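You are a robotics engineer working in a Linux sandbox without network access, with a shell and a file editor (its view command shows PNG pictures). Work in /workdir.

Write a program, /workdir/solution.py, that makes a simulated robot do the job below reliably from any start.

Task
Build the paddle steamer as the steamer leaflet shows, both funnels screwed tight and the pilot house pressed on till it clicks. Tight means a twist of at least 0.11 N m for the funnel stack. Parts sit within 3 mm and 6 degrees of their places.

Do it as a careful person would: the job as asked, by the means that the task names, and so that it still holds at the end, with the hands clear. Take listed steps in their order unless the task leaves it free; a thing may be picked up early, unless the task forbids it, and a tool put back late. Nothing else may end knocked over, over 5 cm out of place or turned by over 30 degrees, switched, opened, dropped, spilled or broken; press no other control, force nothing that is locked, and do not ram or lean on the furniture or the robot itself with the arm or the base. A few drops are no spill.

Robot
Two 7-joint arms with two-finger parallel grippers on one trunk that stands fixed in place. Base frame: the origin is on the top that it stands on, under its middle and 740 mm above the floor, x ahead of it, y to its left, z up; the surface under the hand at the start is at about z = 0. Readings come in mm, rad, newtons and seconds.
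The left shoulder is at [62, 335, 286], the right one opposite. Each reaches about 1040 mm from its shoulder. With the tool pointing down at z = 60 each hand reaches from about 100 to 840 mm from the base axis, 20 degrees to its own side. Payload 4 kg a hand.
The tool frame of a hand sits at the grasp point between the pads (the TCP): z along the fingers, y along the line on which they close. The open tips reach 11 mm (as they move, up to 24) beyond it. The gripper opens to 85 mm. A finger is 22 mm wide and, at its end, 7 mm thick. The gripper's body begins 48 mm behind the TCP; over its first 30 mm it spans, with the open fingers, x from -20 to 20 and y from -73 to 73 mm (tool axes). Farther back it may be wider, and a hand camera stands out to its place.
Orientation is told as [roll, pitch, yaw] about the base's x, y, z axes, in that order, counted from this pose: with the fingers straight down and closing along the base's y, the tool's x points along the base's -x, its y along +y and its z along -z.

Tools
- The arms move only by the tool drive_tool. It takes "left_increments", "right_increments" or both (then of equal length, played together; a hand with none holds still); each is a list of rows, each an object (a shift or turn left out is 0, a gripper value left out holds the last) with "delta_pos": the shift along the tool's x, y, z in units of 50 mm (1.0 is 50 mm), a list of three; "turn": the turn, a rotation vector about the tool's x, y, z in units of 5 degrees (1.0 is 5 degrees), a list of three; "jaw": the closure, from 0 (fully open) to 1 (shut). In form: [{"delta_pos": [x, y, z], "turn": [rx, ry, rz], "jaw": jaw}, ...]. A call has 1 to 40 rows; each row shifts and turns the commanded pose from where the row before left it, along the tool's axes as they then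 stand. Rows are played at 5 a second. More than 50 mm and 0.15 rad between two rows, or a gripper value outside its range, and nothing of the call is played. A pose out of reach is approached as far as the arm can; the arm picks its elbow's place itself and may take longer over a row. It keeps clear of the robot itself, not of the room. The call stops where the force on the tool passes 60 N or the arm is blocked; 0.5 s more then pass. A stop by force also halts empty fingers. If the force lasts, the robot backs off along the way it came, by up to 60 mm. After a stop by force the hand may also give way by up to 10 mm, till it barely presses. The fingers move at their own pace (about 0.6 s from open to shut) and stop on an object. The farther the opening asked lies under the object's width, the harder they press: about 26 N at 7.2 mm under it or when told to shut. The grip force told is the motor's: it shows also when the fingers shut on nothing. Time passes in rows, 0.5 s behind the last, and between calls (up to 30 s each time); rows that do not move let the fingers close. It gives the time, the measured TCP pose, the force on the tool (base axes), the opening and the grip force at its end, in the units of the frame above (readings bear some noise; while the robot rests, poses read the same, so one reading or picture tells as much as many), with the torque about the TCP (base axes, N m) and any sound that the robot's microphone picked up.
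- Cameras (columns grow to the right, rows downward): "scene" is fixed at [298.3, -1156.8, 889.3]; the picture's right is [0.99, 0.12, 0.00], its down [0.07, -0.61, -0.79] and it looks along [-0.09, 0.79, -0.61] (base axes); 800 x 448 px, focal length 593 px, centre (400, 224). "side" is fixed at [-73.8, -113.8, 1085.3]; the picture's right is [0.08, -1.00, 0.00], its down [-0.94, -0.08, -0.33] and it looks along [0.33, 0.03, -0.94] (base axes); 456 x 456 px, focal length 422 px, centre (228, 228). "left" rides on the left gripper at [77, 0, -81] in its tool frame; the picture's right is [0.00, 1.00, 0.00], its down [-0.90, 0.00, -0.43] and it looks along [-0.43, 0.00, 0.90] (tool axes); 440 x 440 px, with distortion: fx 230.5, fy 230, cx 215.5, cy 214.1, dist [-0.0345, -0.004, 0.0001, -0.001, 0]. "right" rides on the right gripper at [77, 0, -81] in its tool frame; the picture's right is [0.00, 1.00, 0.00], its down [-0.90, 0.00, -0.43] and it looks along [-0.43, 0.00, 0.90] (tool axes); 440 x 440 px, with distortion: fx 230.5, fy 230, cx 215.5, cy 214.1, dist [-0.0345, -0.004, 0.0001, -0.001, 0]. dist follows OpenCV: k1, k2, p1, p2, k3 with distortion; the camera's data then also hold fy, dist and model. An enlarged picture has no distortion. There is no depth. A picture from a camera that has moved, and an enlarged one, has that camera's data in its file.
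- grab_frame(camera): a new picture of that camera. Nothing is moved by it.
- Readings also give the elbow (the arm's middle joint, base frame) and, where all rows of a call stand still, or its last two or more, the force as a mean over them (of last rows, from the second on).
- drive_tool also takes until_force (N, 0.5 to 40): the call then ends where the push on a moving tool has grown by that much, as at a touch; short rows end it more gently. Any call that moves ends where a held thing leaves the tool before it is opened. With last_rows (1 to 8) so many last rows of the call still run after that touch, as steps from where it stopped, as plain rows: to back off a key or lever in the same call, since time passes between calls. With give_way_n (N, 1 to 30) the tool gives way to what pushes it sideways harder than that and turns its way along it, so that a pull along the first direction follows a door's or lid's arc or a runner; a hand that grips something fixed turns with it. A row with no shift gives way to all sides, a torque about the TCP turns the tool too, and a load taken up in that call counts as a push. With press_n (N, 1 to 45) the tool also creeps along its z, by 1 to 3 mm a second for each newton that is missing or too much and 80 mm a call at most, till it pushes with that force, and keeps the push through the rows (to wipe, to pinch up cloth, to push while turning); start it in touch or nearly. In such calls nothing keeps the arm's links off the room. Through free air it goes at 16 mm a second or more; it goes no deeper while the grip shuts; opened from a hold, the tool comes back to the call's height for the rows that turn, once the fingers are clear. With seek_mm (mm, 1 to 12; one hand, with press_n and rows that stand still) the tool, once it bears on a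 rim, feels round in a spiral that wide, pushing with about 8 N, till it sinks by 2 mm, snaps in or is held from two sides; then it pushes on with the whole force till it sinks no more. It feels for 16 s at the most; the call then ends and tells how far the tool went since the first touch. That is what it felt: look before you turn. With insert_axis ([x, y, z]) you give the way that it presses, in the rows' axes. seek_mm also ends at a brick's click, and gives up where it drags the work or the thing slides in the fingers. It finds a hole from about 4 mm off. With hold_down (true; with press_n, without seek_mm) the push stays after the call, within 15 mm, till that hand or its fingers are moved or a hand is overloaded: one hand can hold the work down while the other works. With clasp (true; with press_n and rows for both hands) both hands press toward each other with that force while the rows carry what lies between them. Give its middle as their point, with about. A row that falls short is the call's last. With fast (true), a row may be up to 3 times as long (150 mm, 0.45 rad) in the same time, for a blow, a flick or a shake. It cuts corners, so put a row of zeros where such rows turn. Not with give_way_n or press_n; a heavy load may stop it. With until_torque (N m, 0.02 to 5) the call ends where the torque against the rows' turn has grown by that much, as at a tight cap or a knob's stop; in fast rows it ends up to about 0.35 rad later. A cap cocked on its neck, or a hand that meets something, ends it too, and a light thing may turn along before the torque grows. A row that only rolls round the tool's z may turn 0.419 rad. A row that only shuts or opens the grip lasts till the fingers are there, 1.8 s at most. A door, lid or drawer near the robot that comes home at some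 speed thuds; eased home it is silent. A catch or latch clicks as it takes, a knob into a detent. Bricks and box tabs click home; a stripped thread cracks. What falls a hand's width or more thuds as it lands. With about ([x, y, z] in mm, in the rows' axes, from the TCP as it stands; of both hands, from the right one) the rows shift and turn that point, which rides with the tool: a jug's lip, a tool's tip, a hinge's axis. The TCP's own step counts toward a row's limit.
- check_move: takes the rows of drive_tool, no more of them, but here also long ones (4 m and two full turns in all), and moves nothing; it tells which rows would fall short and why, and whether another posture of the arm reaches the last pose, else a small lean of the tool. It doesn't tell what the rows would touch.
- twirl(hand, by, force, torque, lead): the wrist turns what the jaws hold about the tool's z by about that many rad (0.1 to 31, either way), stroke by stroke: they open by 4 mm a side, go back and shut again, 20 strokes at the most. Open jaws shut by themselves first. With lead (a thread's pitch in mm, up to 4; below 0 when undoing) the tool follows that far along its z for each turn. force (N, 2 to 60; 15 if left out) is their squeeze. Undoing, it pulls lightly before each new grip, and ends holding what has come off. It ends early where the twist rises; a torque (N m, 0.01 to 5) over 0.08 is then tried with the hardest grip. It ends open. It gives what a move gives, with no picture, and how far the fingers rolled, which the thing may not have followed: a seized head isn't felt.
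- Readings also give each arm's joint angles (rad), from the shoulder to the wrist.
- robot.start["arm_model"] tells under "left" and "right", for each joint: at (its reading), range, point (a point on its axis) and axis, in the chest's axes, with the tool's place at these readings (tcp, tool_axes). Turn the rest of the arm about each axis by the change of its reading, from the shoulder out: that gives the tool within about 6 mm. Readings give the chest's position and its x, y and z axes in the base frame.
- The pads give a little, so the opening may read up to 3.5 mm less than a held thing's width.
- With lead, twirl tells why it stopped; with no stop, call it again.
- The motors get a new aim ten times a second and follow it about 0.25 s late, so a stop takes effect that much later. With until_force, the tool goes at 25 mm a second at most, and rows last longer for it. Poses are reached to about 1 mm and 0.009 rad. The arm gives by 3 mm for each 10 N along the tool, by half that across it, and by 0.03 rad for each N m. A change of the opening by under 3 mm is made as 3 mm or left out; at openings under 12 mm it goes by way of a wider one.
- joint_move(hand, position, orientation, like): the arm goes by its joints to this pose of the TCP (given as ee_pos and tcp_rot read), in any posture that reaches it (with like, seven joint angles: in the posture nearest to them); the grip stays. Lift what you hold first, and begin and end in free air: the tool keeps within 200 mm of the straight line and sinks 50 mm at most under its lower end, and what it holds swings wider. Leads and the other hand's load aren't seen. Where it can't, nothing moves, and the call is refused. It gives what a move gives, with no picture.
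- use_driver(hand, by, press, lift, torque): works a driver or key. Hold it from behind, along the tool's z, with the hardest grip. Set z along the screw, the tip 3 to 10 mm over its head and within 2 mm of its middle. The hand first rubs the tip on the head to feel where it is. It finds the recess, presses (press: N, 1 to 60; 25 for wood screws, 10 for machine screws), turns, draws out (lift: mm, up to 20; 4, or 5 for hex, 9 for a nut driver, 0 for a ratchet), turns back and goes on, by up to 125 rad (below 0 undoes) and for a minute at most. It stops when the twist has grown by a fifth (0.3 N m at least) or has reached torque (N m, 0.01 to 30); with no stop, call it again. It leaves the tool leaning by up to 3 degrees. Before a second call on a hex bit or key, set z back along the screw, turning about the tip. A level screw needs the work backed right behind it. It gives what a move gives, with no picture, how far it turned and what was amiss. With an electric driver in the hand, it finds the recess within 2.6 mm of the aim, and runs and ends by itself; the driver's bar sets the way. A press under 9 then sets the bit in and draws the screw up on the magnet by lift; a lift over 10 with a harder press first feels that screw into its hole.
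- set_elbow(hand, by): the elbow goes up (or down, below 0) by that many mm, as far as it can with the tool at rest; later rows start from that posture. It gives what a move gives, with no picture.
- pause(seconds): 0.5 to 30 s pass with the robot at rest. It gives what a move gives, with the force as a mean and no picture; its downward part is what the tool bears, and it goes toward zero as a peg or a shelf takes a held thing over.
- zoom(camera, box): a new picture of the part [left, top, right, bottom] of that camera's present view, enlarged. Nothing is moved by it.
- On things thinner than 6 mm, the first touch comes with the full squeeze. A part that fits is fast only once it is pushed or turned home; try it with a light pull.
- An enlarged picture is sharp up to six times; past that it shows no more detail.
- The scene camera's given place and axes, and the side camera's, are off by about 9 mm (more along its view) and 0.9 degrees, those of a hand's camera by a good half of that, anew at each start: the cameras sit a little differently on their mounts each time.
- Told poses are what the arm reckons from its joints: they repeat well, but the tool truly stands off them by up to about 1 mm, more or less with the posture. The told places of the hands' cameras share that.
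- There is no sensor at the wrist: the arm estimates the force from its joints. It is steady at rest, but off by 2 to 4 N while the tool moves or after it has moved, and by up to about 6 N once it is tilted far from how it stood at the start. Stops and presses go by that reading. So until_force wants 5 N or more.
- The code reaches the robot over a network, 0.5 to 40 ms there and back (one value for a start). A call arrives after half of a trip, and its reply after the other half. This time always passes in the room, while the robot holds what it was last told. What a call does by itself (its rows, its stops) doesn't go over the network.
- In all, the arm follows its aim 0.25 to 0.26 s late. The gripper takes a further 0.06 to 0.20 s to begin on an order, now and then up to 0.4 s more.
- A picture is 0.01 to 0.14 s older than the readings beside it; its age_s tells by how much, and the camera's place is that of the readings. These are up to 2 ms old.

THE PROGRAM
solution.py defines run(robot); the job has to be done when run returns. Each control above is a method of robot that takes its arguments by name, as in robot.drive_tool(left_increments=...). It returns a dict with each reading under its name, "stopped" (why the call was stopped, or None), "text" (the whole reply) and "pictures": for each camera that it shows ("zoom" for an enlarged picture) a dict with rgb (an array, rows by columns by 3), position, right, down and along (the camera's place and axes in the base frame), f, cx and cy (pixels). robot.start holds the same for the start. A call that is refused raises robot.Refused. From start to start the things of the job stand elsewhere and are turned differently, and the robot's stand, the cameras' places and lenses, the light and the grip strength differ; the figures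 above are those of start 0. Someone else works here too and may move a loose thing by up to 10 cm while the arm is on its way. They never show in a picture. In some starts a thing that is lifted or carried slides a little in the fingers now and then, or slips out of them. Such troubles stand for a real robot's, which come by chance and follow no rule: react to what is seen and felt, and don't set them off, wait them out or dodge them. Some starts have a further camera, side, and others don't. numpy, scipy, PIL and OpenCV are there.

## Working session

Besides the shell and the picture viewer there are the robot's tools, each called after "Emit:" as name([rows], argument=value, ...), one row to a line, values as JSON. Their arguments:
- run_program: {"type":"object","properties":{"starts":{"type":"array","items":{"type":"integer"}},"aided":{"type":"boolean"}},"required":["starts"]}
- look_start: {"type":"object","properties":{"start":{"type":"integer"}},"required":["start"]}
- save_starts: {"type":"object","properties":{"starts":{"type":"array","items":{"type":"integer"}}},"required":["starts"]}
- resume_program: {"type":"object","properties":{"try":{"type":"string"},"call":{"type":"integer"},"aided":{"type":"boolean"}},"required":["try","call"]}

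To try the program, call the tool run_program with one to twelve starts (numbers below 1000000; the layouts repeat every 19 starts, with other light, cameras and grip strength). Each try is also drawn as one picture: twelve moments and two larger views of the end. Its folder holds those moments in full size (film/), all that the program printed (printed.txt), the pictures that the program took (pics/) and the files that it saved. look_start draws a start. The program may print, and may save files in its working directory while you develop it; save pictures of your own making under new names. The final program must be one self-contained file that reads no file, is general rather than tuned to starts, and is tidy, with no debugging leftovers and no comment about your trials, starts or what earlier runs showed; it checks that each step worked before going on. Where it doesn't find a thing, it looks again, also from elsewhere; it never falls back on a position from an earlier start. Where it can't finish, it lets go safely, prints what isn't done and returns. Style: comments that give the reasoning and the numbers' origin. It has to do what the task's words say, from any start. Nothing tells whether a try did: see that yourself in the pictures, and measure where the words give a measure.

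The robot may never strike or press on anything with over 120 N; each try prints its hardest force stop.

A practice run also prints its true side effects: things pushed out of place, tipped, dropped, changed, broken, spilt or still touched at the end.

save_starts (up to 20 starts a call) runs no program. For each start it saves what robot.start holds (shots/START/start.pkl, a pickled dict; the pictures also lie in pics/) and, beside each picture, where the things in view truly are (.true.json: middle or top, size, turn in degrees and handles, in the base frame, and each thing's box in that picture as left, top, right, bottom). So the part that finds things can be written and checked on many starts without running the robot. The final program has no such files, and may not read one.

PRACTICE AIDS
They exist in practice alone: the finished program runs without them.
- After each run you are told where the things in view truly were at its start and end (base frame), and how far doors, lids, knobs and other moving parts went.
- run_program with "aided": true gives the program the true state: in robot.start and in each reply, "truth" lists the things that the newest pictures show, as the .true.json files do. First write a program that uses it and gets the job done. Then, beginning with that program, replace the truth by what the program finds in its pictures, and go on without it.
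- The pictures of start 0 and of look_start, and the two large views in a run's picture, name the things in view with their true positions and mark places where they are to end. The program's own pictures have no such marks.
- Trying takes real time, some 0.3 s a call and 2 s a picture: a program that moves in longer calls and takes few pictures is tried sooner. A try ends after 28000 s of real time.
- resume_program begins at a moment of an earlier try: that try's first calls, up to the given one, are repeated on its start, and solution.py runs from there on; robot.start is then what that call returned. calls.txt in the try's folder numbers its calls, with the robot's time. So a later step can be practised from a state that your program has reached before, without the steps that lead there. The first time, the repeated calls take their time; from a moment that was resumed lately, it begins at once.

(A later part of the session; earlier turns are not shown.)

```bash
cd /workdir; cat src/e_arm.py src/c_parts.py
```

```text
# ----------------------------------------------------------------------------------------------
# The robot: kinematics, the room that it takes up, and its moves.
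# ----------------------------------------------------------------------------------------------

TOOL_DOWN = np.diag([-1.0, 1.0, -1.0])  # the tool's axes at roll = pitch = yaw = 0
CAMERA_MOUNT = pose([77, 0, -81], np.c_[Y, unit(np.array([-0.9, 0, -0.43])), unit(np.array([-0.43, 0, 0.9]))])
FULL_OPEN = 85.0
SWIVELS = rad([0, -20, 20, -42, 42, -68, 68])  # the elbow's places to choose from; 0 is straight up
ELBOW_UP = np.array([0, 0.3, 0, 1.5, 0, 1.0, 0])
PARKED = np.array([0, -0.5, 0, 1.1, 0, 1.5, 0])  # folded up above its own foot, out of the other's way
LIMIT_MARGIN = 0.09  # rad kept from every joint's end


class Trouble(Exception):
    """A step did not go as planned; the caller looks again and tries anew."""


class NoWay(Trouble):
    """A move can't be made, and nothing has moved."""


def closure(gap):
    return float(np.clip(1 - gap / FULL_OPEN, 0, 1))


def tip_reach(gap):
    """How far the finger tips stand beyond the TCP: they swing on 57 mm links, from 11 mm (open) to 24."""
    return 24 - 57.15 + np.sqrt(57.15 ** 2 - (np.asarray(gap) / 2 - 5.3) ** 2)


def finger_balls(gap):
    """Rows (x, y, z, radius) in the tool frame. A pad is 22 x 37 mm and 7 thick at its end, 13 farther up."""
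    tip, rows = tip_reach(gap), []
    for side in (-1, 1):
        for x in (-11, 0, 11):
            rows += [(x, side * (gap / 2 + y), tip, 0) for y in (0, 7)]
            rows += [(x, side * (gap / 2 + y), tip - z, 0) for y in (0, 13) for z in (7, 17, 27, 36)]
        rows += [(x, side * (gap / 2 + 3.5), tip - 3.5, 3.5) for x in (-5.5, 5.5)]
        rows += [(x, side * (gap / 2 + 6.5), tip - z, 6.5) for x in (-4.5, 4.5) for z in (12, 22, 32)]
        knuckle, elbow = np.array([side * (gap / 2 + 16), tip - 49]), np.array([side * (48 + gap / 8), -62 - gap / 8])
        rows += [(x, *(knuckle + (elbow - knuckle) * t), 14) for x in (-5, 5) for t in (0, 0.5, 1)]
    return np.array(rows, float)


# Palm, gripper body and wrist, plug box, camera with its bracket, and the wrist's housing.
BODY_BALLS = np.array([(x, y, -54.5, 6.5) for x in (-13.5, 0, 13.5) for y in (-13, 0, 13)]
                      + [(0, y, -73, 20) for y in (-20, 0, 20)] + [(0, 0, z, 40) for z in (-112, -140, -175, -210, -250)]
                      + [(-40, 0, -88, 22), (-40, 0, -104, 22), (81, 0, -95, 24), (50, 0, -110, 15),
                         (58, 22, -165, 32), (58, -22, -165, 32)], float)
LINK_RADII = np.array([52, 52, 52, 60, 70, 55, 48, 45, 48, 58.0])  # five balls on each of upper arm and forearm


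def hand_balls(gap):
    return np.vstack([finger_balls(gap), BODY_BALLS])


def hand_screen(gap, play=3.0):
    """The hand as its own camera sees it. The two fingers may stand off to one side together, by up to 2.5 mm."""
    tip = tip_reach(gap)
    screen = block([-23, -42, -100], [23, 42, -46])
    for side in (-1, 1):
        for x, inner, outer, z0, z1 in ((12, -play, 17, -38, 0.7), (20, -4, 34, -62, -36), (20, -30, 36, -90, -56)):
            ys = sorted([side * (gap / 2 + inner), side * (gap / 2 + outer)])
            screen += block([-x, ys[0], tip + z0], [x, ys[1], tip + z1])
    return screen


class Arm:
    """One arm: its model from robot.start, its latest readings and its camera's calibration."""

    def __init__(self, start, name):
        self.name = name
        model = start["arm_model"][name]
        points = np.vstack([model["point"], model["tcp"]])
        axes, tool = unit(np.array(model["axis"])), np.array(model["tool_axes"]).T
        for i in reversed(range(7)):  # turn the model back to all joints at zero: the arm stands straight up
            back = rot(axes[i], -model["at"][i])
            points[i + 1:] = (points[i + 1:] - points[i]) @ back.T + points[i]
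            axes[i + 1:], tool = axes[i + 1:] @ back.T, back @ tool
        self.points, self.axes, self.tool_axes = points + start["chest position"], np.round(axes), np.round(tool)
        self.low, self.high = np.array(model["range"]).T
        self.shoulder = np.array([*self.points[0, :2], self.points[1, 2]])
        self.side = np.sign(self.shoulder[1])
        self.foot = rod(self.shoulder * [1, 1, 0], self.shoulder, 50)
        self.column = self.foot + rod(self.shoulder - 70 * Z, self.shoulder + 50 * Z, 72)
        self.camera_error, self.balance = np.zeros(6), np.ones(3)
        self.held = self.grip = self.width = None  # the thing in the hand, its pose in the tool frame, its width there
        lens = start["pictures"][name]
        self.focal, self.centre, self.picture_size = lens["f"], np.array([lens["cx"], lens["cy"]]), len(lens["rgb"])
        self.read(start)
        self.aim = self.tool  # the commanded pose; rows count from it, and the tool scatters round it by 0.3 mm

    def read(self, reply):
        if self.name + "_ee_pos" in reply:
            turn = Rotation.from_euler("xyz", reply[self.name + "_tcp_rot"]).as_matrix()
            self.tool = pose(reply[self.name + "_ee_pos"], turn @ TOOL_DOWN)
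            self.joints = np.array(reply[self.name + "_joint angles"], float)
            self.gap = float(np.clip(reply[self.name + "_finger_gap"], 0, FULL_OPEN))
            self.force = np.array(reply[self.name + "_force"], float)
            self.moment = np.array(reply[self.name + "_moment"], float)

    def forward(self, q):
        """A point on each joint, the joints' axes and the tool's pose."""
        turn, points, axes = np.eye(3), [np.broadcast_to(self.points[0], q.shape[:-1] + (3,))], []
        for i in range(7):
            turn = turn @ rot(self.axes[i], q[..., i])
            axes.append(turn @ self.axes[i])
            points.append(points[-1] + turn @ (self.points[i + 1] - self.points[i]))
        return np.stack(points[:7], -2), np.stack(axes, -2), pose(points[7], turn @ self.tool_axes)

    def solve(self, tool, swivel):
        """Joint angles in closed form, leaving out the links' few mm of side offset. NaN: out of reach."""
        upper, fore, hand = np.diff(self.points[[1, 3, 5, 7], 2])
        line = tool[..., :3, 3] - hand * tool[..., :3, 2] - self.shoulder
        length, line = norm(line), unit(line)
        bend = np.arccos(np.clip((length ** 2 - upper ** 2 - fore ** 2) / (2 * upper * fore), -1, 1))
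        lift = np.arctan2(fore * np.sin(bend), upper + fore * np.cos(bend))[..., None]
        aside = unit(np.cross(Z, line))
        out = np.cos(swivel)[..., None] * np.cross(line, aside) + np.sin(swivel)[..., None] * aside
        z, y = line * np.cos(lift) + out * np.sin(lift), np.cross(out, line)
        shoulder = np.stack([np.cross(y, z), y, z], -1)
        wrist = np.swapaxes(shoulder @ rot(Y, bend), -1, -2) @ tool[..., :3, :3] @ self.tool_axes.T
        signs = self.axes.sum(1)

        def angles(m, joints):  # z-y-z angles; of the two solutions the one whose first joint is turned less
            t = np.stack([np.arctan2(m[..., 1, 2], m[..., 0, 2]), np.arccos(np.clip(m[..., 2, 2], -1, 1)),
                          np.arctan2(m[..., 2, 1], -m[..., 2, 0])], -1)
            flip = np.abs(t[..., :1]) > np.where(t[..., 1:2] > 0.6, 2.4, np.pi / 2)
            return np.where(flip, wrap(t * [1, -1, 1] + [np.pi, 0, np.pi]), t) * signs[joints]

        bend = np.where(bend > 0.25, bend, np.nan) + 0 * swivel
        return np.concatenate([angles(shoulder, slice(0, 3)), bend[..., None], angles(wrist, slice(4, 7))], -1)

    def follow(self, q, tool, steps=5):
        """The posture near q that puts the tool at a pose (damped least squares)."""
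        for _ in range(steps):
            points, axes, now = self.forward(q)
            rows = np.concatenate([np.cross(axes, now[..., None, :3, 3] - points) / 300, axes], -1)
            error = difference(tool, now) / [300, 300, 300, 1, 1, 1]
            normal = np.swapaxes(rows, -1, -2) @ rows + 1e-4 * np.eye(6)
            q = q + np.clip((rows @ np.linalg.solve(normal, error[..., None]))[..., 0], -0.4, 0.4)
        return q

    def slack(self, q):
        return np.minimum(q - self.low, self.high - q).min(-1)

    def link_balls(self, points):
        t = np.linspace(0.2, 1, 5)[:, None]
        return np.concatenate([points[..., [a], :] * (1 - t) + points[..., [b], :] * t for a, b in ((1, 3), (3, 5))], -2)

    def links(self, q):
        p = self.forward(q)[0]
        return self.column + rod(p[1], p[3] + 60 * unit(p[3] - p[1]), 72) + rod(p[3], p[5] + 55 * unit(p[5] - p[3]), 62)

    def body(self, q):
        """The whole arm, as an obstacle for the other one."""
        p, _, tool = self.forward(q)
        return (self.links(q) + rod(p[5], tool[:3, 3] - 130 * tool[:3, 2], 52)
                + (block([-58, -55, -200], [102, 55, -72]) + block([-22, -75, -90], [22, 75, 24])).at(tool))

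    @property
    def balls(self):
        """The hand with what it holds."""
        load = apply(self.grip, self.held.kind.shape.corners[::5]) if self.held else np.zeros((0, 3))
        return np.vstack([hand_balls(self.gap), np.c_[load, np.zeros(len(load))]])

    def hand_clearance(self, tool, balls, solids):
        return (solids + self.column).clearance(apply(tool, balls[:, :3]), balls[:, 3]).min(-1)

    def link_clearance(self, q, solids):
        """Clearance of upper arm and forearm from the solids, and of the hand from its own upper arm."""
        points, _, tool = self.forward(q)
        links = self.link_balls(points)
        own = norm(apply(tool, BODY_BALLS[:, :3])[..., None, :] - links[..., None, :5, :])
        own = (own - BODY_BALLS[:, 3:] - LINK_RADII[:5]).min((-1, -2))
        return np.minimum(solids.clearance(links, LINK_RADII).min(-1), own)

    def postures(self, strokes, solids, start=None):
        """For each stroke (tool poses along a short straight move) the best posture at its first pose, and
        a cost that counts joint travel, swivel and nearness to limits; infinite where there is none."""
        start = self.joints if start is None else start
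        q = self.solve(strokes[:, None], SWIVELS[:, None])
        with np.errstate(invalid="ignore"):
            slack = self.slack(q).min(-1)
            good = (slack > LIMIT_MARGIN) & (np.abs(q - q[:, :, :1]).max((-1, -2)) < 1.0)
        cost = np.full(good.shape, np.inf)
        if good.any():
            room = self.link_clearance(q[good], solids).min(-1)
            travel = np.abs(q[:, :, 0] - np.reshape(start, (-1, 1, 7)))[good].max(-1)
            straight_wrist = np.maximum(0.35 - np.abs(q[good][..., 5]).min(-1), 0)
            cost[good] = np.where(room > 15, 0.25 * travel + 0.3 * np.abs(SWIVELS * good)[good] + 3 * straight_wrist
                                  + 3 * np.maximum(0.3 - slack[good], 0) + (40 - np.minimum(room, 40)) / 50, np.inf)
        best, rows = cost.argmin(1), np.arange(len(strokes))
        return q[rows, best, 0], cost[rows, best]

    def route(self, goal, solids):
        """Postures to pass, with straight lines in joint space between them, or None."""
        balls = self.balls

        def clearance(q):
            return np.minimum(self.link_clearance(q, solids), self.hand_clearance(self.forward(q)[2], balls, solids))

        ends = np.array([self.joints, goal])
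        end_room, known = clearance(ends), {}

        def free(a, b):
            if (a.tobytes(), b.tobytes()) not in known:
                q = np.linspace(a, b, int(np.abs(a - b).max() / 0.035) + 3)
                # Ask for 25 mm, but less close to an end that has less itself.
                wanted = np.minimum(25, (end_room - 2 + 40 * np.abs(q[:, None] - ends).max(-1)).min(-1))
                known[a.tobytes(), b.tobytes()] = bool((clearance(q) > wanted).all())
            return known[a.tobytes(), b.tobytes()]

        def stops(q):
            tool = self.forward(q)[2]
            back = [shifted(tool, way) for way in (60 * Z, 150 * Z, -90 * tool[:3, 2], [-80, 0, 200])]
            heading = np.arctan2(*(tool[:3, 3] - self.shoulder)[1::-1]) * self.axes[0, 2]
            found = [*self.follow(np.tile(q, (4, 1)), np.array(back), 8), np.r_[heading, -0.2, 0, 1.75, 0, 1.3, q[6]],
                     np.r_[PARKED[:6], q[6]]]
            return [[]] + [[stop] for stop in found if self.slack(stop) > LIMIT_MARGIN]

        routes = [[self.joints, *a, *b, goal] for a in stops(self.joints) for b in stops(goal)]
        for route in sorted(routes, key=lambda r: (np.abs(np.diff(r, axis=0)).max(1) + 0.3).sum()):
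            if all(free(a, b) for a, b in zip(route, route[1:])):
                return route[1:]
        return None


class Robot:
    """The robot's controls, with poses in the base frame."""

    def __init__(self, robot):
        self.robot = robot
        self.arms = [Arm(robot.start, name) for name in ("left", "right")]

    def other(self, arm):
        return self.arms[arm is self.arms[0]]

    def call(self, arm, control, **arguments):
        try:
            reply = getattr(self.robot, control)(**arguments)
        except self.robot.Refused as refusal:
            raise NoWay(f"{control} was refused: {refusal}") from None
        arm.read(reply)
        if reply["stopped"] or norm(arm.aim[:3, 3] - arm.tool[:3, 3]) > 2.5:
            arm.aim = arm.tool
        if arm.held and arm.gap < arm.width - 6:
            thing, arm.held = arm.held, None
            thing.pose, thing.lost = arm.tool @ arm.grip, True
            raise Trouble(f"the {thing.kind.name} slipped out of the fingers")
        return reply

    def swing_to(self, arm, goal):
        """Along a straight line in joint space. Long lines go in parts, so that joint_move, which keeps
        the tool near a straight line in space, has no cause to take another way."""
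        while True:
            q = np.linspace(arm.joints, goal, 21)
            path = arm.forward(q)[2][:, :3, 3]
            last = 20
            while last > 2 and (norm(path[:last + 1] - np.linspace(path[0], path[last], last + 1)).max() > 110
                                or path[:last + 1, 2].min() < min(path[0, 2], path[last, 2]) - 30):
                last -= 2
            tool = arm.forward(q[last])[2]
            angles = Rotation.from_matrix(tool[:3, :3] @ TOOL_DOWN).as_euler("xyz")
            reply = self.call(arm, "joint_move", hand=arm.name, position=tool[:3, 3].tolist(),
                              orientation=angles.tolist(), like=q[last].tolist())
            if reply["stopped"] or norm(arm.tool[:3, 3] - tool[:3, 3]) > 6:
                raise Trouble(f"the {arm.name} arm was stopped on its way: {reply['stopped']}")
            arm.aim = tool
            if last == 20:
                return

    def rows(self, arm, rows, **options):
        return self.call(arm, "drive_tool", **{arm.name + "_increments": rows}, **options)

    def drive(self, arm, *tools, step=20.0, gap=None, **options):
        """Straight through the given tool poses, by step mm a row. Tells whether it was stopped."""
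        path = [arm.aim]
        for tool in tools:
            start, change = path[-1], difference(tool, path[-1])
            count = int(max(norm(change[:3]) / step, norm(change[3:]) / 0.1)) + 1
            path += [nudged(start, change * (k + 1) / count) for k in range(count)]
        rows = [{"delta_pos": (move[:3, 3] / 50).tolist(),
                 "turn": (Rotation.from_matrix(move[:3, :3]).as_rotvec(degrees=True) / 5).tolist()}
                for move in inverse(path[:-1]) @ path[1:]]
        if gap is not None:
            rows[0]["jaw"] = closure(gap)
        for first in range(0, len(rows), 40):
            arm.aim = path[min(first + 40, len(rows))]
            if self.rows(arm, rows[first:first + 40], **options)["stopped"]:
                return True
        return False

    def jaws(self, arm, gap):
        self.rows(arm, [{"jaw": closure(gap)}])

# ----------------------------------------------------------------------------------------------
# The kit. All sizes are measured on the parts; their places and their order are the leaflet's.
# A part's x runs towards the bow and its z upwards, as it sits in the finished steamer.
# ----------------------------------------------------------------------------------------------

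TABLE, BOARD, BLUE, WHITE, WOOD, ORANGE, YELLOW, RED, BROWN, BLACK, PANE = range(11)
POSTS = (-54, -2)  # the two threaded posts along the hull, 10 mm thick
POST_TOP = 108.2
THREAD_PITCH = 3.0
LEVELS = np.array([0.0, 9.0, 17.0])  # the heights of the table, the boards and their rails
ALONG_Y = rot(X, -np.pi / 2)
QUARTERS = rot(Z, rad([0, 90, 180, 270]))
ANY_TURN = rot(Z, rad(np.arange(0, 360, 15)))
HALF_TURNS = np.array([np.eye(3), rot(Z, np.pi), rot(X, np.pi), rot(Y, np.pi)])


class Pinch:
    """Two opposite faces that the jaws can hold. They close along the y of axes; places (x, z) are where
    the pads can touch, and aims are the places at which the finger tips are aimed. A hold has to cover
    at least that share of the places that a pad can cover. leans: the fingers' angles from straight down."""

    def __init__(self, width, places, aims, axes=np.eye(3), least=0.2, leans=range(0, 360, 15)):
        self.width, self.least = width, least
        self.tools = np.concatenate([axes @ rot(Y, rad(leans)) @ flip for flip in HALF_TURNS[2:]])
        self.places, self.aims = (np.array([(x, 0, z) for x in xs for z in zs], float) @ axes.T
                                  for xs, zs in (places, aims))


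class Kind:
    """A kind of part.
    colour     what to look for first
    rests      the directions that can point up when it lies, by how many quarter turns they are from upright
    same       turns about its middle that change nothing; alike: turns that change little in a picture
    entry      how far above its seat it first meets the posts, peg or socket that guide it"""

    def __init__(self, name, pieces, step, colour, rests, pinches=(), same=HALF_TURNS[:1], alike=HALF_TURNS[:1],
                 entry=0.0):
        self.name, self.colour, self.rests, self.pinches, self.entry = name, colour, rests, pinches, entry
        self.shape = Shape(pieces, step)
        self.round = len(same) >= len(ANY_TURN)
        middle = self.shape.middle * (Z if self.round else 1)
        self.same, self.alike = (pose(middle - turns @ middle, turns) for turns in (same, alike))


def mouth(radius, z, x=0, y=0, colour=BLACK):
    return turned(colour, [(z - 0.05, radius), (z + 0.05, radius)], x, y, paint=True)


def peg(radius, z0, z1, x, y=0, chamfer=1.5):
    return turned(WOOD, [(z0, radius), (z1 - chamfer, radius), (z1, radius - min(chamfer, 1.4))], x, y)


def round_pinches(width, z0, z1, **more):
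    return [Pinch(width, ([0], np.arange(z0, z1 + 0.1)), ([0], np.arange(z0 + 2, z1, 5.0)), axes, 0.45, **more)
            for axes in ANY_TURN[:12]]


def end_pinch(z0, z1, radius):
    """Holds a lying round part by its two ends, to fetch it away from a wall."""
    pinch = Pinch(z1 - z0, (spread(radius, 2), spread(radius, 2)), ([0], [-3]), rot(X, np.pi / 2), least=0.6)
    pinch.places[:, 2] = pinch.aims[:, 2] = (z0 + z1) / 2
    return pinch


def hull_kind():
    pieces = [box(BLUE, -92.2, 87.5, -38, 38, 0, 24), Piece(BLUE, 87.5, 0, 0, 24, 72.5, 38, True), *peg(3, 24, 34, 144)]
    for side in (-1, 1):
        pieces += [box(BLUE, -160, -92.2, side * 24.2, side * 38, 0, 24), *mouth(10.2, 24, 106, side * 16, BLUE)]
        pieces += [Piece(WOOD, -135.3 + x, side * 31, 24, 41, 5.1, 7, False, (0.65, 1)) for x in (-8.65, 8.65)]
    for x in POSTS:
        pieces += peg(5, 24, POST_TOP, x, chamfer=3.3)
    return Kind("hull", pieces, 3, BLUE, [[Z]], alike=HALF_TURNS[:2])


def storey_kind(name, colour, size, seat, nose=0.0, panes=None, more=()):
    """A block or a deck that slides down over both posts. panes: count, spacing, width, foot and head."""
    (a, b), height, holes = np.array(size[:2]) / 2, size[2], [x - seat[0] for x in POSTS]
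    pieces = [box(colour, -a, a - nose, -b, b, 0, height), *more]
    pieces += [piece for x in holes for z in (0, height) for piece in mouth(5.4, z, x)]
    places, aims = spread(a, 3), np.arange(-32.0, 33, 8)
    pinches = [Pinch(2 * b, (places[places < a - nose], spread(height / 2, 1.5) + height / 2),
                     (aims, np.arange(height - 5.0, 0, -10)), least=0.15)]
    if nose:
        pieces.append(Piece(colour, a - nose, 0, 0, height, nose, b, True))
        return Kind(name, pieces, 3, colour, [[Z]], pinches, alike=HALF_TURNS[:2], entry=POST_TOP - seat[2])
    count, spacing, width, foot, head = panes
    pieces += [box(PANE, x - width / 2, x + width / 2, y - 0.05, y + 0.05, foot, head, paint=True)
               for x in spread(count * spacing / 2, spacing) for y in (-b, b)]
    # A block that has tumbled is righted by way of standing on its end, held near the other end.
    ends = [-a + 20, a - 20]
    pinches += [Pinch(2 * b, (places, spread(height / 2, 3) + height / 2), (ends, [height / 2])),
                Pinch(height, (places, spread(b, 3)), (ends, [0]), rot(X, np.pi / 2))]
    pinches[-1].places[:, 2] = pinches[-1].aims[:, 2] = height / 2
    return Kind(name, pieces, 3, colour, [[Z], [X, -X], [Y, -Y, -Z]], pinches, alike=HALF_TURNS,
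                entry=POST_TOP - seat[2])


def wheel_kind():
    pieces = [box(RED, -25, 25, -22, 22, -1.9, 1.9, axes=rot(Y, rad(22.5 + 45 * k))) for k in range(4)]
    pieces += turned(RED, [(-22, 12.2), (22, 12.2)], axes=ALONG_Y)
    pieces += turned(WOOD, [(-38, 2.1), (-37, 3), (-22, 3)], axes=ALONG_Y)
    pieces += turned(WOOD, [(22, 3), (37, 3), (38, 2.1)], axes=ALONG_Y)
    # It is held across its diameter, where each pad lies on the edges of two paddles. Where it lies too
    # close to a wall for that, it is first fetched out by the ends of its axle.
    ends = Pinch(76, ([-1, 1], [-1, 1]), ([0], [-3]), least=0.9)
    across = Pinch(47.6, (spread(22, 3), [-9.5, 9.5]), ([0], [-9, 0]), QUARTERS[1], least=0.7)
    spins = rot(Y, rad(np.arange(0, 360, 45)))
    return Kind("paddle wheel", pieces, 2, RED, [[Z], [0.82 * Y + 0.57 * Z]], [across, ends],
                same=np.concatenate([spins, spins @ HALF_TURNS[1]]), alike=rot(Y, rad([0, 15, -15])), entry=19)


def barrel_kind():
    half = [(6, 10.7), (8, 10.15), (14, 9.4), (15, 8.5)]
    pieces = turned([BROWN, BROWN, BLACK, BROWN, BROWN, BLACK, BROWN, BROWN],
                    [(-z, radius) for z, radius in reversed(half)] + [(0, 11.3)] + half)
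    return Kind("barrel", pieces, 1.5, BROWN, [[Z, -Z], [X]], [*round_pinches(22.4, -6, 6), end_pinch(-15, 15, 6)],
                same=np.concatenate([ANY_TURN, ANY_TURN @ HALF_TURNS[2]]), entry=5.5)


def funnel_kind():
    pieces = turned([BLACK, RED, BLACK, BLACK, BLACK, BLACK],
                    [(0, 11), (36, 11), (42, 11.1), (44, 11.1), (49.7, 13), (52.2, 13), (53, 12.5)]) + mouth(5.35, 0)
    # It is held aslant by its shaft to stand it up, and from above by its crown to screw it on.
    pinches = round_pinches(22, 8, 42, leans=np.r_[30:151:15, 210:331:15]) + round_pinches(26, 44, 53, leans=[0])
    return Kind("funnel", pieces, 1.5, RED, [[Z], [unit(X + 0.04 * Z)], [-Z]], [*pinches, end_pinch(0, 53, 8)], same=ANY_TURN,
                alike=HALF_TURNS[::2], entry=12)


def house_kind():
    pieces = [box(WHITE, -13, 13, -13, 13, 0, 26), box(RED, -14.9, 14.9, -14.9, 14.9, 26, 30), *mouth(4.9, 0)]
    pieces += [box(PANE, -9, 9, 12.95, 13.05, 12, 22, paint=True, axes=axes) for axes in QUARTERS]
    pinches = [Pinch(30, (spread(15, 2), [26.5, 28, 29.5]), ([-8, 0, 8], [28, 18]), axes) for axes in QUARTERS[:2]]
    return Kind("pilot house", pieces, 1.5, RED, [[Z], [unit(X + 0.07 * Z)], [-Z]], pinches, same=QUARTERS, entry=9)


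def flagstaff_kind():
    pieces = turned(WOOD, [(0, 7), (16, 7), (19.2, 2.5), (70, 2.5)]) + mouth(3.25, 0)
    pieces.append(box(RED, 52.5, 68, -1, 1, 2.5, 23.8, taper=(0.02, 1), axes=rot(Y, -np.pi / 2)))
    return Kind("flagstaff", pieces, 1.5, WOOD, [[Z], [Y, -Y, -X]], round_pinches(14, 0, 16),
                alike=QUARTERS, entry=10)


def board_kind():
    pieces = [box(BOARD, -130, 130, -140, 140, 0, 9), *peg(3, 9, 18, 85, 95)]
    pieces += [box(WOOD, x - 4.5, x + 4.5, -45, 35, 9, 17) for x in (-40, 45)]
    return Kind("board", pieces, 6, BOARD, [[Z]], alike=QUARTERS)


HULL, TRAY, WHEEL, BARREL = hull_kind(), board_kind(), wheel_kind(), barrel_kind()
FUNNEL, HOUSE, FLAGSTAFF = funnel_kind(), house_kind(), flagstaff_kind()
SEATS = {"saloon": (-7, 0, 24), "deck": (-4.5, 0, 54), "berth": (-8, 0, 62), "roof": (-3, 0, 88)}
SALOON = storey_kind("saloon block", WHITE, (140, 52, 30), SEATS["saloon"], panes=(6, 22, 12, 13, 25))
DECK = storey_kind("promenade deck", ORANGE, (165, 60, 8), SEATS["deck"], nose=18.4)
BERTH = storey_kind("berth block", YELLOW, (124, 42, 26), SEATS["berth"], panes=(5, 24, 11, 11, 21))
ROOF = storey_kind("roof", RED, (150, 56, 8), SEATS["roof"], nose=17.2, more=peg(4, 8, 17, 47))

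# The leaflet's steps in their order, with each part's seat in the hull's frame.
STEPS = [(BARREL, (106, 16, 33.5)), (BARREL, (106, -16, 33.5)), (WHEEL, (-135.3, 0, 30)),
         (SALOON, SEATS["saloon"]), (DECK, SEATS["deck"]), (BERTH, SEATS["berth"]), (ROOF, SEATS["roof"]),
         (FUNNEL, (POSTS[0], 0, 96)), (FUNNEL, (POSTS[1], 0, 96)), (FLAGSTAFF, (144, 0, 24)), (HOUSE, (44, 0, 96))]
```

```bash
cd /workdir; cat src/f_world.py src/g_plan.py src/h_eyes.py
```

```text
# ----------------------------------------------------------------------------------------------
# The world: the room round the table, and where the things on it lie.
# ----------------------------------------------------------------------------------------------

FAR = 3000
# The trunk between the arms: its foot, the plate on that, and the pole that leans back from it.
TRUNK = (block([-47, -47, 0], [47, 47, 85], True) + block([-115, -31, 78], [76, 31, 114])
         + rod(80 * Z, np.array([-200, 0, 800.0]), 38))


def room_solids(left, right, back, leaflets=()):
    """The table, a wall on the left and at the back, the saw table on the right (200 mm high with its
    boxes, more at its mitre gauge) and leaflets that lean back by 27 degrees."""
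    solids = (TRUNK + block([-FAR, -FAR, -FAR], [FAR, FAR, 0]) + block([-FAR, left, 0], [FAR, FAR, FAR])
              + block([back, -FAR, 0], [FAR, FAR, FAR]) + block([-FAR, -FAR, 0], [FAR, right, 200])
              + block([-FAR, -FAR, 0], [120, right - 30, 250]))
    for foot, half in leaflets:
        solids += block([0, -half, 0], [200, half, 300]).at(foot @ pose(axes=rot(Y, rad(27))))
    return solids


# Till the room has been seen: keep high above the table, and within what any stand of the robot leaves free.
UNSEEN_ROOM = room_solids(545, -440, 660, [(pose([440, 0, 0]), FAR)])


def measure_room(views):
    """The room, from a plan of the table top that is put together from the views."""
    cell = 2.0
    xs, ys = np.arange(130, 580, cell), np.arange(-800, 900, cell)
    ground = np.stack(np.meshgrid(xs, ys, [0], indexing="ij"), -1)[:, :, 0]
    plan = np.zeros((3, len(xs), len(ys)))
    for view in views:
        pixels, _ = view.project(ground)
        shows, paints = view.shows(pixels), view.paints[view.cells(pixels)]
        plan += np.array([paints[..., TABLE], paints[..., [WHITE, WOOD]].max(-1), np.ones(shows.shape)]) * shows
    green, paper = plan[:2] / np.maximum(plan[2], 1)
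    strips = ys[ndimage.median_filter(green[xs < 430].mean(0), 7) > 0.35]
    if len(strips) * cell < 150:
        raise Trouble("the table's edges were not seen")
    # A leaflet's foot is a line 420 mm long, nearly along y, with paper behind it and none in front.
    step = ndimage.correlate1d(paper, np.r_[-np.ones(3), 0, np.ones(3)] / 3, axis=0)
    step *= np.outer(xs > 380, (ys > strips.min()) & (ys < strips.max()))
    slopes = np.linspace(-0.08, 0.08, 21)
    lines = np.array([ndimage.uniform_filter1d(
        cv2.warpAffine(step, np.array([[1, 0, 0], [-slope, 1, slope * len(ys) / 2]]), step.shape[::-1]),
        int(420 / cell), axis=1, mode="constant") for slope in slopes])
    leaflets = []
    while lines.max() > 0.3:
        k, i, j = np.unravel_index(lines.argmax(), lines.shape)
        foot = [xs[i] + slopes[k] * (j - len(ys) / 2) * cell, ys[j], 0]
        leaflets.append((pose(foot, rot(Z, -slopes[k])), 235))
        lines[:, :, np.abs(ys - ys[j]) < 380] = 0
    back = max([foot[0, 3] + 190 for foot, _ in leaflets], default=600)
    return room_solids(strips.max() - 3, strips.min() - 3, back, leaflets)


class Thing:
    """A part or a board, and where it was last seen."""

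    def __init__(self, kind, T):
        self.kind, self.pose = kind, T
        self.seat = None  # its pose in the hull's frame, once it is built in
        self.lost = False  # it is no longer where it was last seen

    @property
    def middle(self):
        return apply(self.pose, self.kind.shape.middle[None])[0]

    @property
    def corners(self):
        return apply(self.pose, self.kind.shape.corners)

    @property
    def solids(self):
        return self.kind.shape.solids.at(self.pose)


def solids_of(things):
    return sum((thing.solids for thing in things), Solids())


def showing(views, shape, T):
    """The views that have some of the shape in them."""
    return [view for view in views if view.shows(view.project(apply(T, shape.corners[::7]))[0], 6).mean() > 0.12]


def tidied(kind, T):
    """Of the poses that can't be told from T, the one whose z, and then whose x, points up most."""
    if kind.round:
        T = T @ pose(axes=rot(Z, np.arctan2(T[2, 1], T[2, 0]) * (abs(T[2, 2]) < 0.99)))
    same = T @ kind.same
    return same[(same[:, 2, 2] + 0.3 * same[:, 2, 0].round(1)).argmax()]


def nearest(kind, T, other):
    """Of the poses that can't be told from T, the one that is turned least from another pose."""
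    same = T @ kind.same
    T = same[norm(difference(same, other)[:, 3:]).argmin()]
    return T @ pose(axes=rot(Z, difference(other, T)[3:] @ T[:3, 2] * kind.round))


def rest_of(kind, T):
    """The nearest way of resting: its quarter turns from upright, and T tipped onto it if that is near."""
    axes, middle = tidied(kind, T)[:3, :3], pose(kind.shape.middle)
    rank, up = max(((rank, axes @ up) for rank, ups in enumerate(kind.rests) for up in ups), key=lambda r: r[1][2])
    turn = swing(up, Z) if degrees_between(up, Z) < 25 else np.eye(3)
    return rank, pose((T @ middle)[:3, 3], turn @ T[:3, :3]) @ inverse(middle)


def support(kind, T, share, views, others):
    """How well a fitted pose is borne out, or 0 if it isn't. A true pose has 0.55 to 0.95 of its edges, and
    its main paint and any red show in their places."""
    seen, matched = paint_seen(kind.shape, T, views, others)
    plain = (seen > 0.04 * seen.sum()) & np.isin(np.arange(len(seen)), [kind.colour, RED])
    if seen.sum() < 0.02 * kind.shape.areas.sum() or (matched < 0.25 * seen)[plain].any():
        return 0.0
    merit = share + 0.5 * matched.sum() / seen.sum()
    return merit if merit > 0.75 else 0.0


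def settle(kind, starts, views, others, room, span):
    """Fits a thing at rest from each of the starting poses; gives the pose that is best borne out, or None.
    Most things lie flat on the table, a board or its rails, so that fit is preferred to a free one."""
    best, found, ground = 0.0, None, room + others
    for start in starts:
        near, level = showing(views, kind.shape, start), rest_of(kind, start)[1]
        corners, fits = apply(level, kind.shape.corners), []
        under = corners.mean(0) * [1, 1, 0] + np.outer(LEVELS - 1, Z)
        drop = corners[:, 2].min() - LEVELS[ground.clearance(under) < 0].max(initial=0) * bool(kind.pinches)
        if abs(drop) < 10 or not kind.pinches:
            flat = shifted(level, -drop * Z)
            fits.append((flat, belief(flat, [20, 20, 0.7], [0.003, 0.003, 0.4]), None, 1.04))
        if kind.pinches:
            fits.append((start, belief(level, 10, [0.03, 0.03, 0.3]), ground, 1.0))
        for first, prior, resting, favour in fits if near else ():
            T, share = fit(kind.shape, first, near, span, others, prior, resting)
            # From above, a block looks much the same either way up; it is far more often upright.
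            merit = support(kind, T, share, near, others) * favour * (1 + 0.04 * T[2, 2] * (kind in (SALOON, BERTH)))
            if merit > best:
                best, found = merit, T
    return found


def find(kind, views, known, room, rng):
    """Looks through the views for a thing of this kind that is none of the known ones; gives its pose."""
    shape, others = kind.shape, solids_of(known)

    def judge(poses):
        # Nothing reaches into the table or a wall, and few things lie higher than a board's rails.
        floor = (poses[:, 2, :3] @ shape.corners[::5].T).min(1) + poses[:, 2, 3]
        odd = np.maximum(-floor - 1, 0) / 10 + np.clip(floor - 17, 0, 10) / 100
        odd += 10 * (room.clearance(apply(poses, shape.middle[None])[:, 0]) < 1)
        return paint_match(shape, poses, views, masks) - odd * shape.areas.sum() / 4

    # First only against the table; then also against the foot of the leaflets, whose print can mislead.
    for level in (3.0, 45.0):
        masks = [view.unexplained(known, kind, room, level) for view in views]
        poses = guesses(kind, views, masks, rng)
        if len(poses):
            starts = [tidied(kind, T @ turn) for T in climb(shape, poses, judge, rng)[:3] for turn in kind.alike]
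            T = settle(kind, starts, views, others, room, 2 + shape.radius / 20)
            if T is not None:
                return tidied(kind, T)
    return None


# Large things are looked for first, so that their colours can't pass for a small one's.
KIT = [HULL, SALOON, DECK, BERTH, ROOF, WHEEL, TRAY, TRAY, HOUSE, FUNNEL, FUNNEL, BARREL, BARREL, FLAGSTAFF]

# ----------------------------------------------------------------------------------------------
# Planning: how to hold a part so that the hand has room both where it lies and where it goes.
# The hand comes down on a part, and puts it down, along a vertical stroke.
# ----------------------------------------------------------------------------------------------

Plan = collections.namedtuple("Plan", "cost arm tool width goal")
MARGINS = (8.0, 5.5, 3.5, 2.0)  # how far each open pad may stand off the part
LEAST_ROOM = 1.5  # round the fingers, in a plan; as it is carried out, that much may be used up
HEADROOM = 28.0  # over the tallest thing, for all moves across the table


@functools.cache
def grips(kind):
    """Every way to hold a kind: tool poses in the part's frame, the widths held, and costs for holds
    that cover little of the part or lie far from its middle."""
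    found = []
    for pinch in kind.pinches:
        tip, balls = tip_reach(pinch.width), hand_balls(pinch.width)
        tools = pose(pinch.aims[:, None, None], pinch.tools[:, None]) @ pose(np.outer([-1.5, 1, 3.5, 6, 9] - tip, Z))
        tools = tools.reshape(-1, 4, 4)
        places = apply(inverse(tools), pinch.places)
        inside = np.minimum(11 - np.abs(places[..., 0]), 18.5 - np.abs(places[..., 2] - (tip - 18.5)))
        touch = np.clip(inside / 4, 0, 1)  # a place near the pad's rim is soon lost
        cover = touch.sum(1) / touch.sum(1).max()
        lever = norm(touch @ pinch.places / (touch.sum(1)[:, None] + 1e-9) - kind.shape.middle * Z)
        keep = cover >= pinch.least
        keep[keep] = kind.shape.solids.clearance(apply(tools[keep], balls[:, :3]), balls[:, 3], 1).min(1) > -0.6
        found.append((tools[keep], np.full(keep.sum(), pinch.width), 0.35 / cover[keep] + lever[keep] / 25))
    return [np.concatenate(column) for column in zip(*found)]


def tilt(tools):
    return degrees_between(tools[..., :3, 2], -Z)


def risen(tools, balls, top):
    """The tool poses lifted till all the balls have headroom over a height."""
    lowest = (apply(tools, balls[:, :3])[..., 2] - balls[:, 3]).min(-1)
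    return shifted(tools, np.maximum(top + HEADROOM - lowest, 0)[..., None] * Z)


def room_round(tools, gap, solids):
    """The hand's least clearance on its way down to these poses. All but the fingers wants 3 mm more."""
    balls = hand_balls(gap)
    points = apply(tools, balls[:, :3])[..., None, :, :] + np.outer([0, 14, 35], Z)[:, None]
    return solids.clearance(points, balls[:, 3] + 3 * (balls[:, 3] > 6.5), 6).min((-1, -2))


def opening(tools, width, solids, least=0.0):
    """For each tool pose the best gap for the open jaws, and a cost for being cramped."""
    shut = room_round(tools, width, solids)
    costs = np.full((len(MARGINS), len(tools)), np.inf)
    for cost, margin in zip(costs, MARGINS):
        todo = (shut > least) & (costs.min(0) > 2 / margin)
        room = np.minimum(shut[todo], room_round(tools[todo], min(width + 2 * margin, FULL_OPEN), solids))
        cost[todo] = np.where(room > least, 2 / margin + 2 / np.maximum(room, 1) - 0.33, np.inf)
    margins = np.where(costs.min(0) < np.inf, np.array(MARGINS)[costs.argmin(0)], min(MARGINS))
    return np.minimum(width + 2 * margins, FULL_OPEN), costs.min(0)


def stroke_costs(arm, tools, widths, solids, top, least=0.0, start=None):
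    """What strokes down to these tool poses cost the arm and the hand; infinite where they can't be made."""
    high = risen(tools, hand_balls(FULL_OPEN), top + 30)
    q, costs = arm.postures(np.stack([high, nudged(tools, difference(high, tools) / 2), tools], 1), solids, start)
    costs[arm.hand_clearance(high, hand_balls(40), solids) < 8] = np.inf
    for width in np.unique(widths):
        rows = (widths == width) & (costs < np.inf)
        costs[rows] += opening(tools[rows], width, solids + arm.column, least)[1]
    return q, costs


def slant_cost(tools):
    """For a leaning tool, and for a camera that sees the finger tips at a flat angle."""
    sight = tools[..., :3, :3] @ (22 * Z - CAMERA_MOUNT[:3, 3])
    return (tilt(tools) / 35) ** 2 + np.maximum(degrees_between(sight, -Z) - 45, 0) / 60


def best_plan(arm, thing, goals, goal_costs, solids, top, most_tilt, rng):
    """The cheapest way for this arm to bring a thing to one of the goal poses, or None. The tool may
    lean by most_tilt degrees: the first where it takes the thing, the second where it puts it."""
    tools, widths, costs = grips(thing.kind)
    picks = thing.pose @ tools
    # Pads that don't close level would have to get under the part.
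    keep = (tilt(picks) < most_tilt[0]) & (np.abs(picks[:, 2, 1]) < 0.45)
    tools, widths, picks = tools[keep], widths[keep], picks[keep]
    costs = costs[keep] + slant_cost(picks) + 3 * np.abs(picks[:, 2, 1]) + norm(thing.middle - arm.shoulder) / 150
    puts = goals[:, None] @ tools
    put_costs = goal_costs[:, None] + slant_cost(puts) + 3 * np.abs(puts[..., 2, 1])
    put_costs[tilt(puts) > most_tilt[1]] = np.inf
    useful = put_costs.min(0) < np.inf
    q = np.zeros((len(tools), 7))
    q[useful], pick_costs = stroke_costs(arm, picks[useful], widths[useful], solids, top, LEAST_ROOM)
    costs[useful] += pick_costs
    totals, best = (put_costs + costs).ravel(), None
    order = np.argsort(totals + rng.uniform(0, 0.3, len(totals)))[:min(np.isfinite(totals).sum(), 12000)]
    for first in range(0, len(order), 500):
        chunk = order[first:first + 500]
        if best and (best.cost < totals[chunk[0]] + 1 or first >= 3000):
            break
        goal, grip = np.unravel_index(chunk, put_costs.shape)
        cost = totals[chunk] + stroke_costs(arm, puts[goal, grip], widths[grip], solids, top, LEAST_ROOM, q[grip])[1]
        k = cost.argmin()
        if cost[k] < (best.cost if best else np.inf):
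            best = Plan(cost[k], arm, tools[grip[k]], widths[grip[k]], goals[goal[k]])
    return best


def free_places(thing, rank, things, room, arms):
    """Poses in which a thing would rest on a flat, roomy spot of the table or a board, with their costs."""
    kind, others = thing.kind, [other for other in things if other is not thing]
    ground = room + solids_of(others) + arms[0].column + arms[1].column
    spots = np.array(list(itertools.product(np.arange(140, 460, 20), np.arange(-560, 680, 20), (0, 9))), float)
    patch = np.concatenate([ANY_TURN[:, 0] * share * (kind.shape.radius + 4) for share in (0.1, 0.4, 0.7, 1)])
    spots = spots[(ground.clearance(spots[:, None] + patch + 3 * Z, reach=3).min(1) > 2)
                  & (ground.clearance(spots[:, None] + patch - Z, reach=3).max(1) < 0)]
    space = ground.clearance(spots + 100 * Z, reach=100) + solids_of(
        other for other in others if other.kind is not TRAY).clearance(spots, kind.shape.radius, 80)
    costs = (180 - space) / 40 + norm(spots - thing.middle) / 300
    chosen = []
    while len(chosen) < 6 and costs.min(initial=np.inf) < np.inf:
        chosen.append((spots[costs.argmin()], costs.min()))
        costs[norm(spots - chosen[-1][0]) < 70] = np.inf
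    goals = []
    for axes in [turn @ swing(up, Z) for up in kind.rests[rank] for turn in ANY_TURN[::2]]:
        foot = np.r_[(axes @ kind.shape.middle)[:2], (kind.shape.corners @ axes[2]).min()]
        goals += [(pose(spot - foot, axes), cost) for spot, cost in chosen]
    if not goals:
        raise Trouble(f"there is no free place for the {kind.name}")
    return map(np.array, zip(*goals))

# ----------------------------------------------------------------------------------------------
# Getting about, and keeping track of the things on the table.
# ----------------------------------------------------------------------------------------------

# Directions to look from: straight above, and rings at 70, 55 and 40 degrees over the table.
SIGHTS = np.concatenate([[rot(Y, 0.03) @ Z]] + [ANY_TURN[::2] @ rot(Y, rad(slant)) @ Z for slant in (20, 35, 50)])


class Scout(Robot):
    """The robot with what it knows of the room and the things in it."""

    def __init__(self, robot):
        super().__init__(robot)
        self.rng = np.random.default_rng(0)
        self.room, self.things, self.hull = UNSEEN_ROOM, [], None

    def standing(self, *but):
        return [thing for thing in self.things if not thing.lost and thing not in (*but, *(arm.held for arm in self.arms))]

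    @property
    def top(self):
        return max([POST_TOP] + [thing.corners[:, 2].max() for thing in self.standing()])

    def solids(self, arm, *but):
        """All that this arm has to keep off while the other one is parked."""
        return self.room + self.other(arm).body(PARKED) + solids_of(self.standing(*but))

    def airspace(self, arm):
        """Things may be moved at any time, so crossing moves keep over the tallest of them everywhere."""
        other = self.other(arm)
        return self.room + other.body(other.joints) + block([-FAR, -FAR, 0], [FAR, FAR, self.top])

    def rise(self, arm):
        high = risen(arm.aim, arm.balls, self.top)
        if high[2, 3] > arm.aim[2, 3] + 8 and self.drive(arm, high):
            raise Trouble(f"the {arm.name} hand was stopped on its way up")

    def travel(self, arm, q):
        self.rise(arm)
        route = arm.route(q, self.airspace(arm))
        if route is None:
            raise NoWay(f"the {arm.name} arm has no free way")
        for stop in route:
            self.swing_to(arm, stop)

    def park(self, arm):
        if np.abs(arm.joints - PARKED).max() > 0.2:
            self.travel(arm, PARKED)

    def go(self, arm, tools, costs=0.0, postures=None):
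        """Goes to the cheapest of these tool poses that can be reached, and tells which it is."""
        self.park(self.other(arm))
        solids = self.airspace(arm)
        if postures is None:
            postures, more = arm.postures(tools[:, None], solids)
            costs = costs + more + np.where(arm.hand_clearance(tools, arm.balls, solids) > 12, 0, np.inf)
        for k in np.argsort(costs)[:min(np.isfinite(costs).sum(), 6)]:
            with contextlib.suppress(NoWay):
                self.travel(arm, arm.follow(postures[k], tools[k]))
                return k
        raise NoWay(f"the {arm.name} arm can't get there")

    def zoom(self, arm, low, side, held_hides=True):
        picture = self.call(arm, "zoom", camera=arm.name, box=[*map(float, low), *map(float, np.add(low, side))])
        other = self.other(arm)
        screen = hand_screen(arm.gap, 3 if held_hides else -3).at(arm.tool)
        screen += arm.links(arm.joints) + other.body(other.joints) + TRUNK
        if arm.held and held_hides:
            screen += arm.held.kind.shape.solids.at(arm.tool @ arm.grip)
        return View(arm, picture["pictures"]["zoom"], screen)

    def snap(self, arm, points, border, held_hides=True):
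        """Enlarged pictures of the points and a border (mm) round them; a long stretch takes two."""
        p = apply(inverse(arm.tool @ CAMERA_MOUNT), points)
        pixels, size = p[:, :2] / np.maximum(p[:, 2:], 1) * arm.focal + arm.centre, arm.picture_size
        shown = (np.abs(pixels - size / 2) < size / 2).all(1)
        if not shown.any():
            return []
        pixels, pad = pixels[shown], 6 + border * arm.focal / np.median(p[shown, 2])
        along = pixels[:, np.ptp(pixels, axis=0).argmax()]
        near = along < (along.min() + along.max()) / 2
        views = []
        for part in (pixels[near], pixels[~near]) if np.ptp(along) > 150 else (pixels,):
            side = np.clip(np.ptp(part, axis=0).max() + 2 * pad, size / 6, size)
            views.append(self.zoom(arm, np.clip((part.min(0) + part.max(0) - side) / 2, 0, size - side), side, held_hides))
        return views

    def look(self, arm, middle, direction, distance, wrist=None):
        """Brings the camera to where it sees a place from about that direction. The place comes to lie a
        little above the picture's middle, clear of the fingers."""
        axes = np.array([swing(Z, -sight) for sight in SIGHTS])[:, None] @ ANY_TURN[::2] @ rot(X, -0.2)
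        tools = (pose(middle + distance * SIGHTS[:, None], axes) @ inverse(CAMERA_MOUNT)).reshape(-1, 4, 4)
        blocked = (self.room + self.other(arm).body(PARKED) + arm.column).hide(middle + 20 * Z, middle + distance * SIGHTS)
        costs = np.repeat(degrees_between(SIGHTS, direction) / 12 + 10 * blocked, 12) + np.maximum(tilt(tools) - 60, 0) / 20
        if wrist is not None:
            costs += np.nan_to_num(np.abs(arm.solve(tools, np.zeros(len(tools)))[:, 6] - wrist))
        self.go(arm, tools, costs)

    def sweep(self, arm):
        """Pictures of this arm's half of the table. The camera looks back towards the robot, so that the
        fingers hide nothing, from stations that are within the free space of any stand."""
        views = []
        for y in (410, 270, 130) if arm.side > 0 else (-370, -235, -100):
            self.go(arm, pose([330, y, 370], rot(Z, np.pi) @ rot(Y, rad([0, 8])) @ TOOL_DOWN), np.array([0, 1]))
            views += [self.zoom(arm, (left, 18), 250) for left in (0, 190)]
        return views

    def calibrate(self, arm, views):
        """Finds how the camera sits on its mount, from the hull seen from four sides with the wrist turned."""
        for _ in range(3):
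            T = find(HULL, views, [], self.room, self.rng)
            if T is None:
                views = self.sweep(arm) + self.sweep(self.other(arm))
                continue
            taken = []
            for way, wrist in ((Z, 0), (0.6 * Y + Z, -1.5), (Z - 0.6 * X, 0), (Z - 0.6 * Y, 1.5)):
                self.look(arm, T[:3, 3] + 40 * Z, T[:3, :3] @ way, 270, wrist)
                views = [view for x in (-100, 0, 100) for view in self.snap(arm, apply(T, np.array([[x, 0, 40]])), 64)]
                taken += views
            level = rest_of(HULL, T)[1]
            prior = belief(shifted(level, -level[2, 3] * Z), [50, 50, 0.5], [0.002, 0.002, 1])
            if fit(HULL.shape, prior[0], taken, 16, Solids(), prior, calibrate=True)[1] > 0.8:
                return
            arm.camera_error = np.zeros(6)  # the hull was moved meanwhile
        raise Trouble("the hull was not found")

    def survey(self):
        """Finds the room and all the things in it."""
        for arm in self.arms:  # a hand may start close over a leaflet
            self.drive(arm, shifted(arm.aim, [-30, 0, 60]), step=45)
        views = []
        for arm in self.arms:
            own = self.sweep(arm)
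            arm.balance = colour_balance(own)
            views += own
        self.room = measure_room(views)
        for arm in reversed(self.arms):
            self.calibrate(arm, views)
        self.room = measure_room(views)
        for kind in KIT:
            T = find(kind, views, self.standing(), self.room, self.rng)
            self.things.append(Thing(kind, pose([300, 0, 0]) if T is None else T))
            self.things[-1].lost = T is None
        self.hull = self.things[0]
        for thing in self.things:
            if thing.lost:
                with contextlib.suppress(Trouble):  # it is looked for again when its turn comes
                    self.regain(thing)

    def search(self, kind, near, known):
        """Looks for a thing, first where it is thought to be and then farther and farther off; gives its pose."""
        places = np.array(list(itertools.product((130, 390), range(-560, 700, 205), [0])), float)
        for place in [near * [1, 1, 0], *places[np.argsort(norm(places - near))]]:
            arm, views = min(self.arms, key=lambda arm: abs(place[1] - 0.5 * arm.shoulder[1])), []
            if self.room.clearance(place[None] + 30 * Z)[0] < -60:
                continue
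            for way in (Z + 0.4 * X, Z - 0.4 * arm.side * Y):
                with contextlib.suppress(NoWay):
                    self.look(arm, place, way, 340)
                    views += self.snap(arm, place[None], 165)
            T = find(kind, views, known, self.room, self.rng)
            if T is not None:
                return T
        raise Trouble(f"the {kind.name} is nowhere to be seen")

    def track(self, thing, views, span, turns=np.eye(4)[None]):
        """Fits a thing to fresh views, and tells whether it is still about there."""
        T = settle(thing.kind, thing.pose @ turns, views, solids_of(self.standing(thing)), self.room, span)
        if T is not None:
            self.put(thing, T)
        return T is not None

    def put(self, thing, T):
        """Notes a new pose; all that is built in goes with the hull."""
        thing.pose, thing.lost = T, False
        for part in self.things:
            if thing is self.hull and part.seat is not None:
                part.pose = T @ part.seat

    def regain(self, thing):
        """Finds a lost thing. The hull is looked for together with all that is built in."""
        kind, riders = thing.kind, [part for part in self.things if thing is self.hull and part.seat is not None]
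        if riders:
            pieces = kind.shape.pieces + [piece.at(part.seat) for part in riders for piece in part.kind.shape.pieces]
            kind = Kind(kind.name, pieces, kind.shape.step, kind.colour, kind.rests, alike=HALF_TURNS[:2])
        self.put(thing, self.search(kind, thing.middle, self.standing(*riders)))
```

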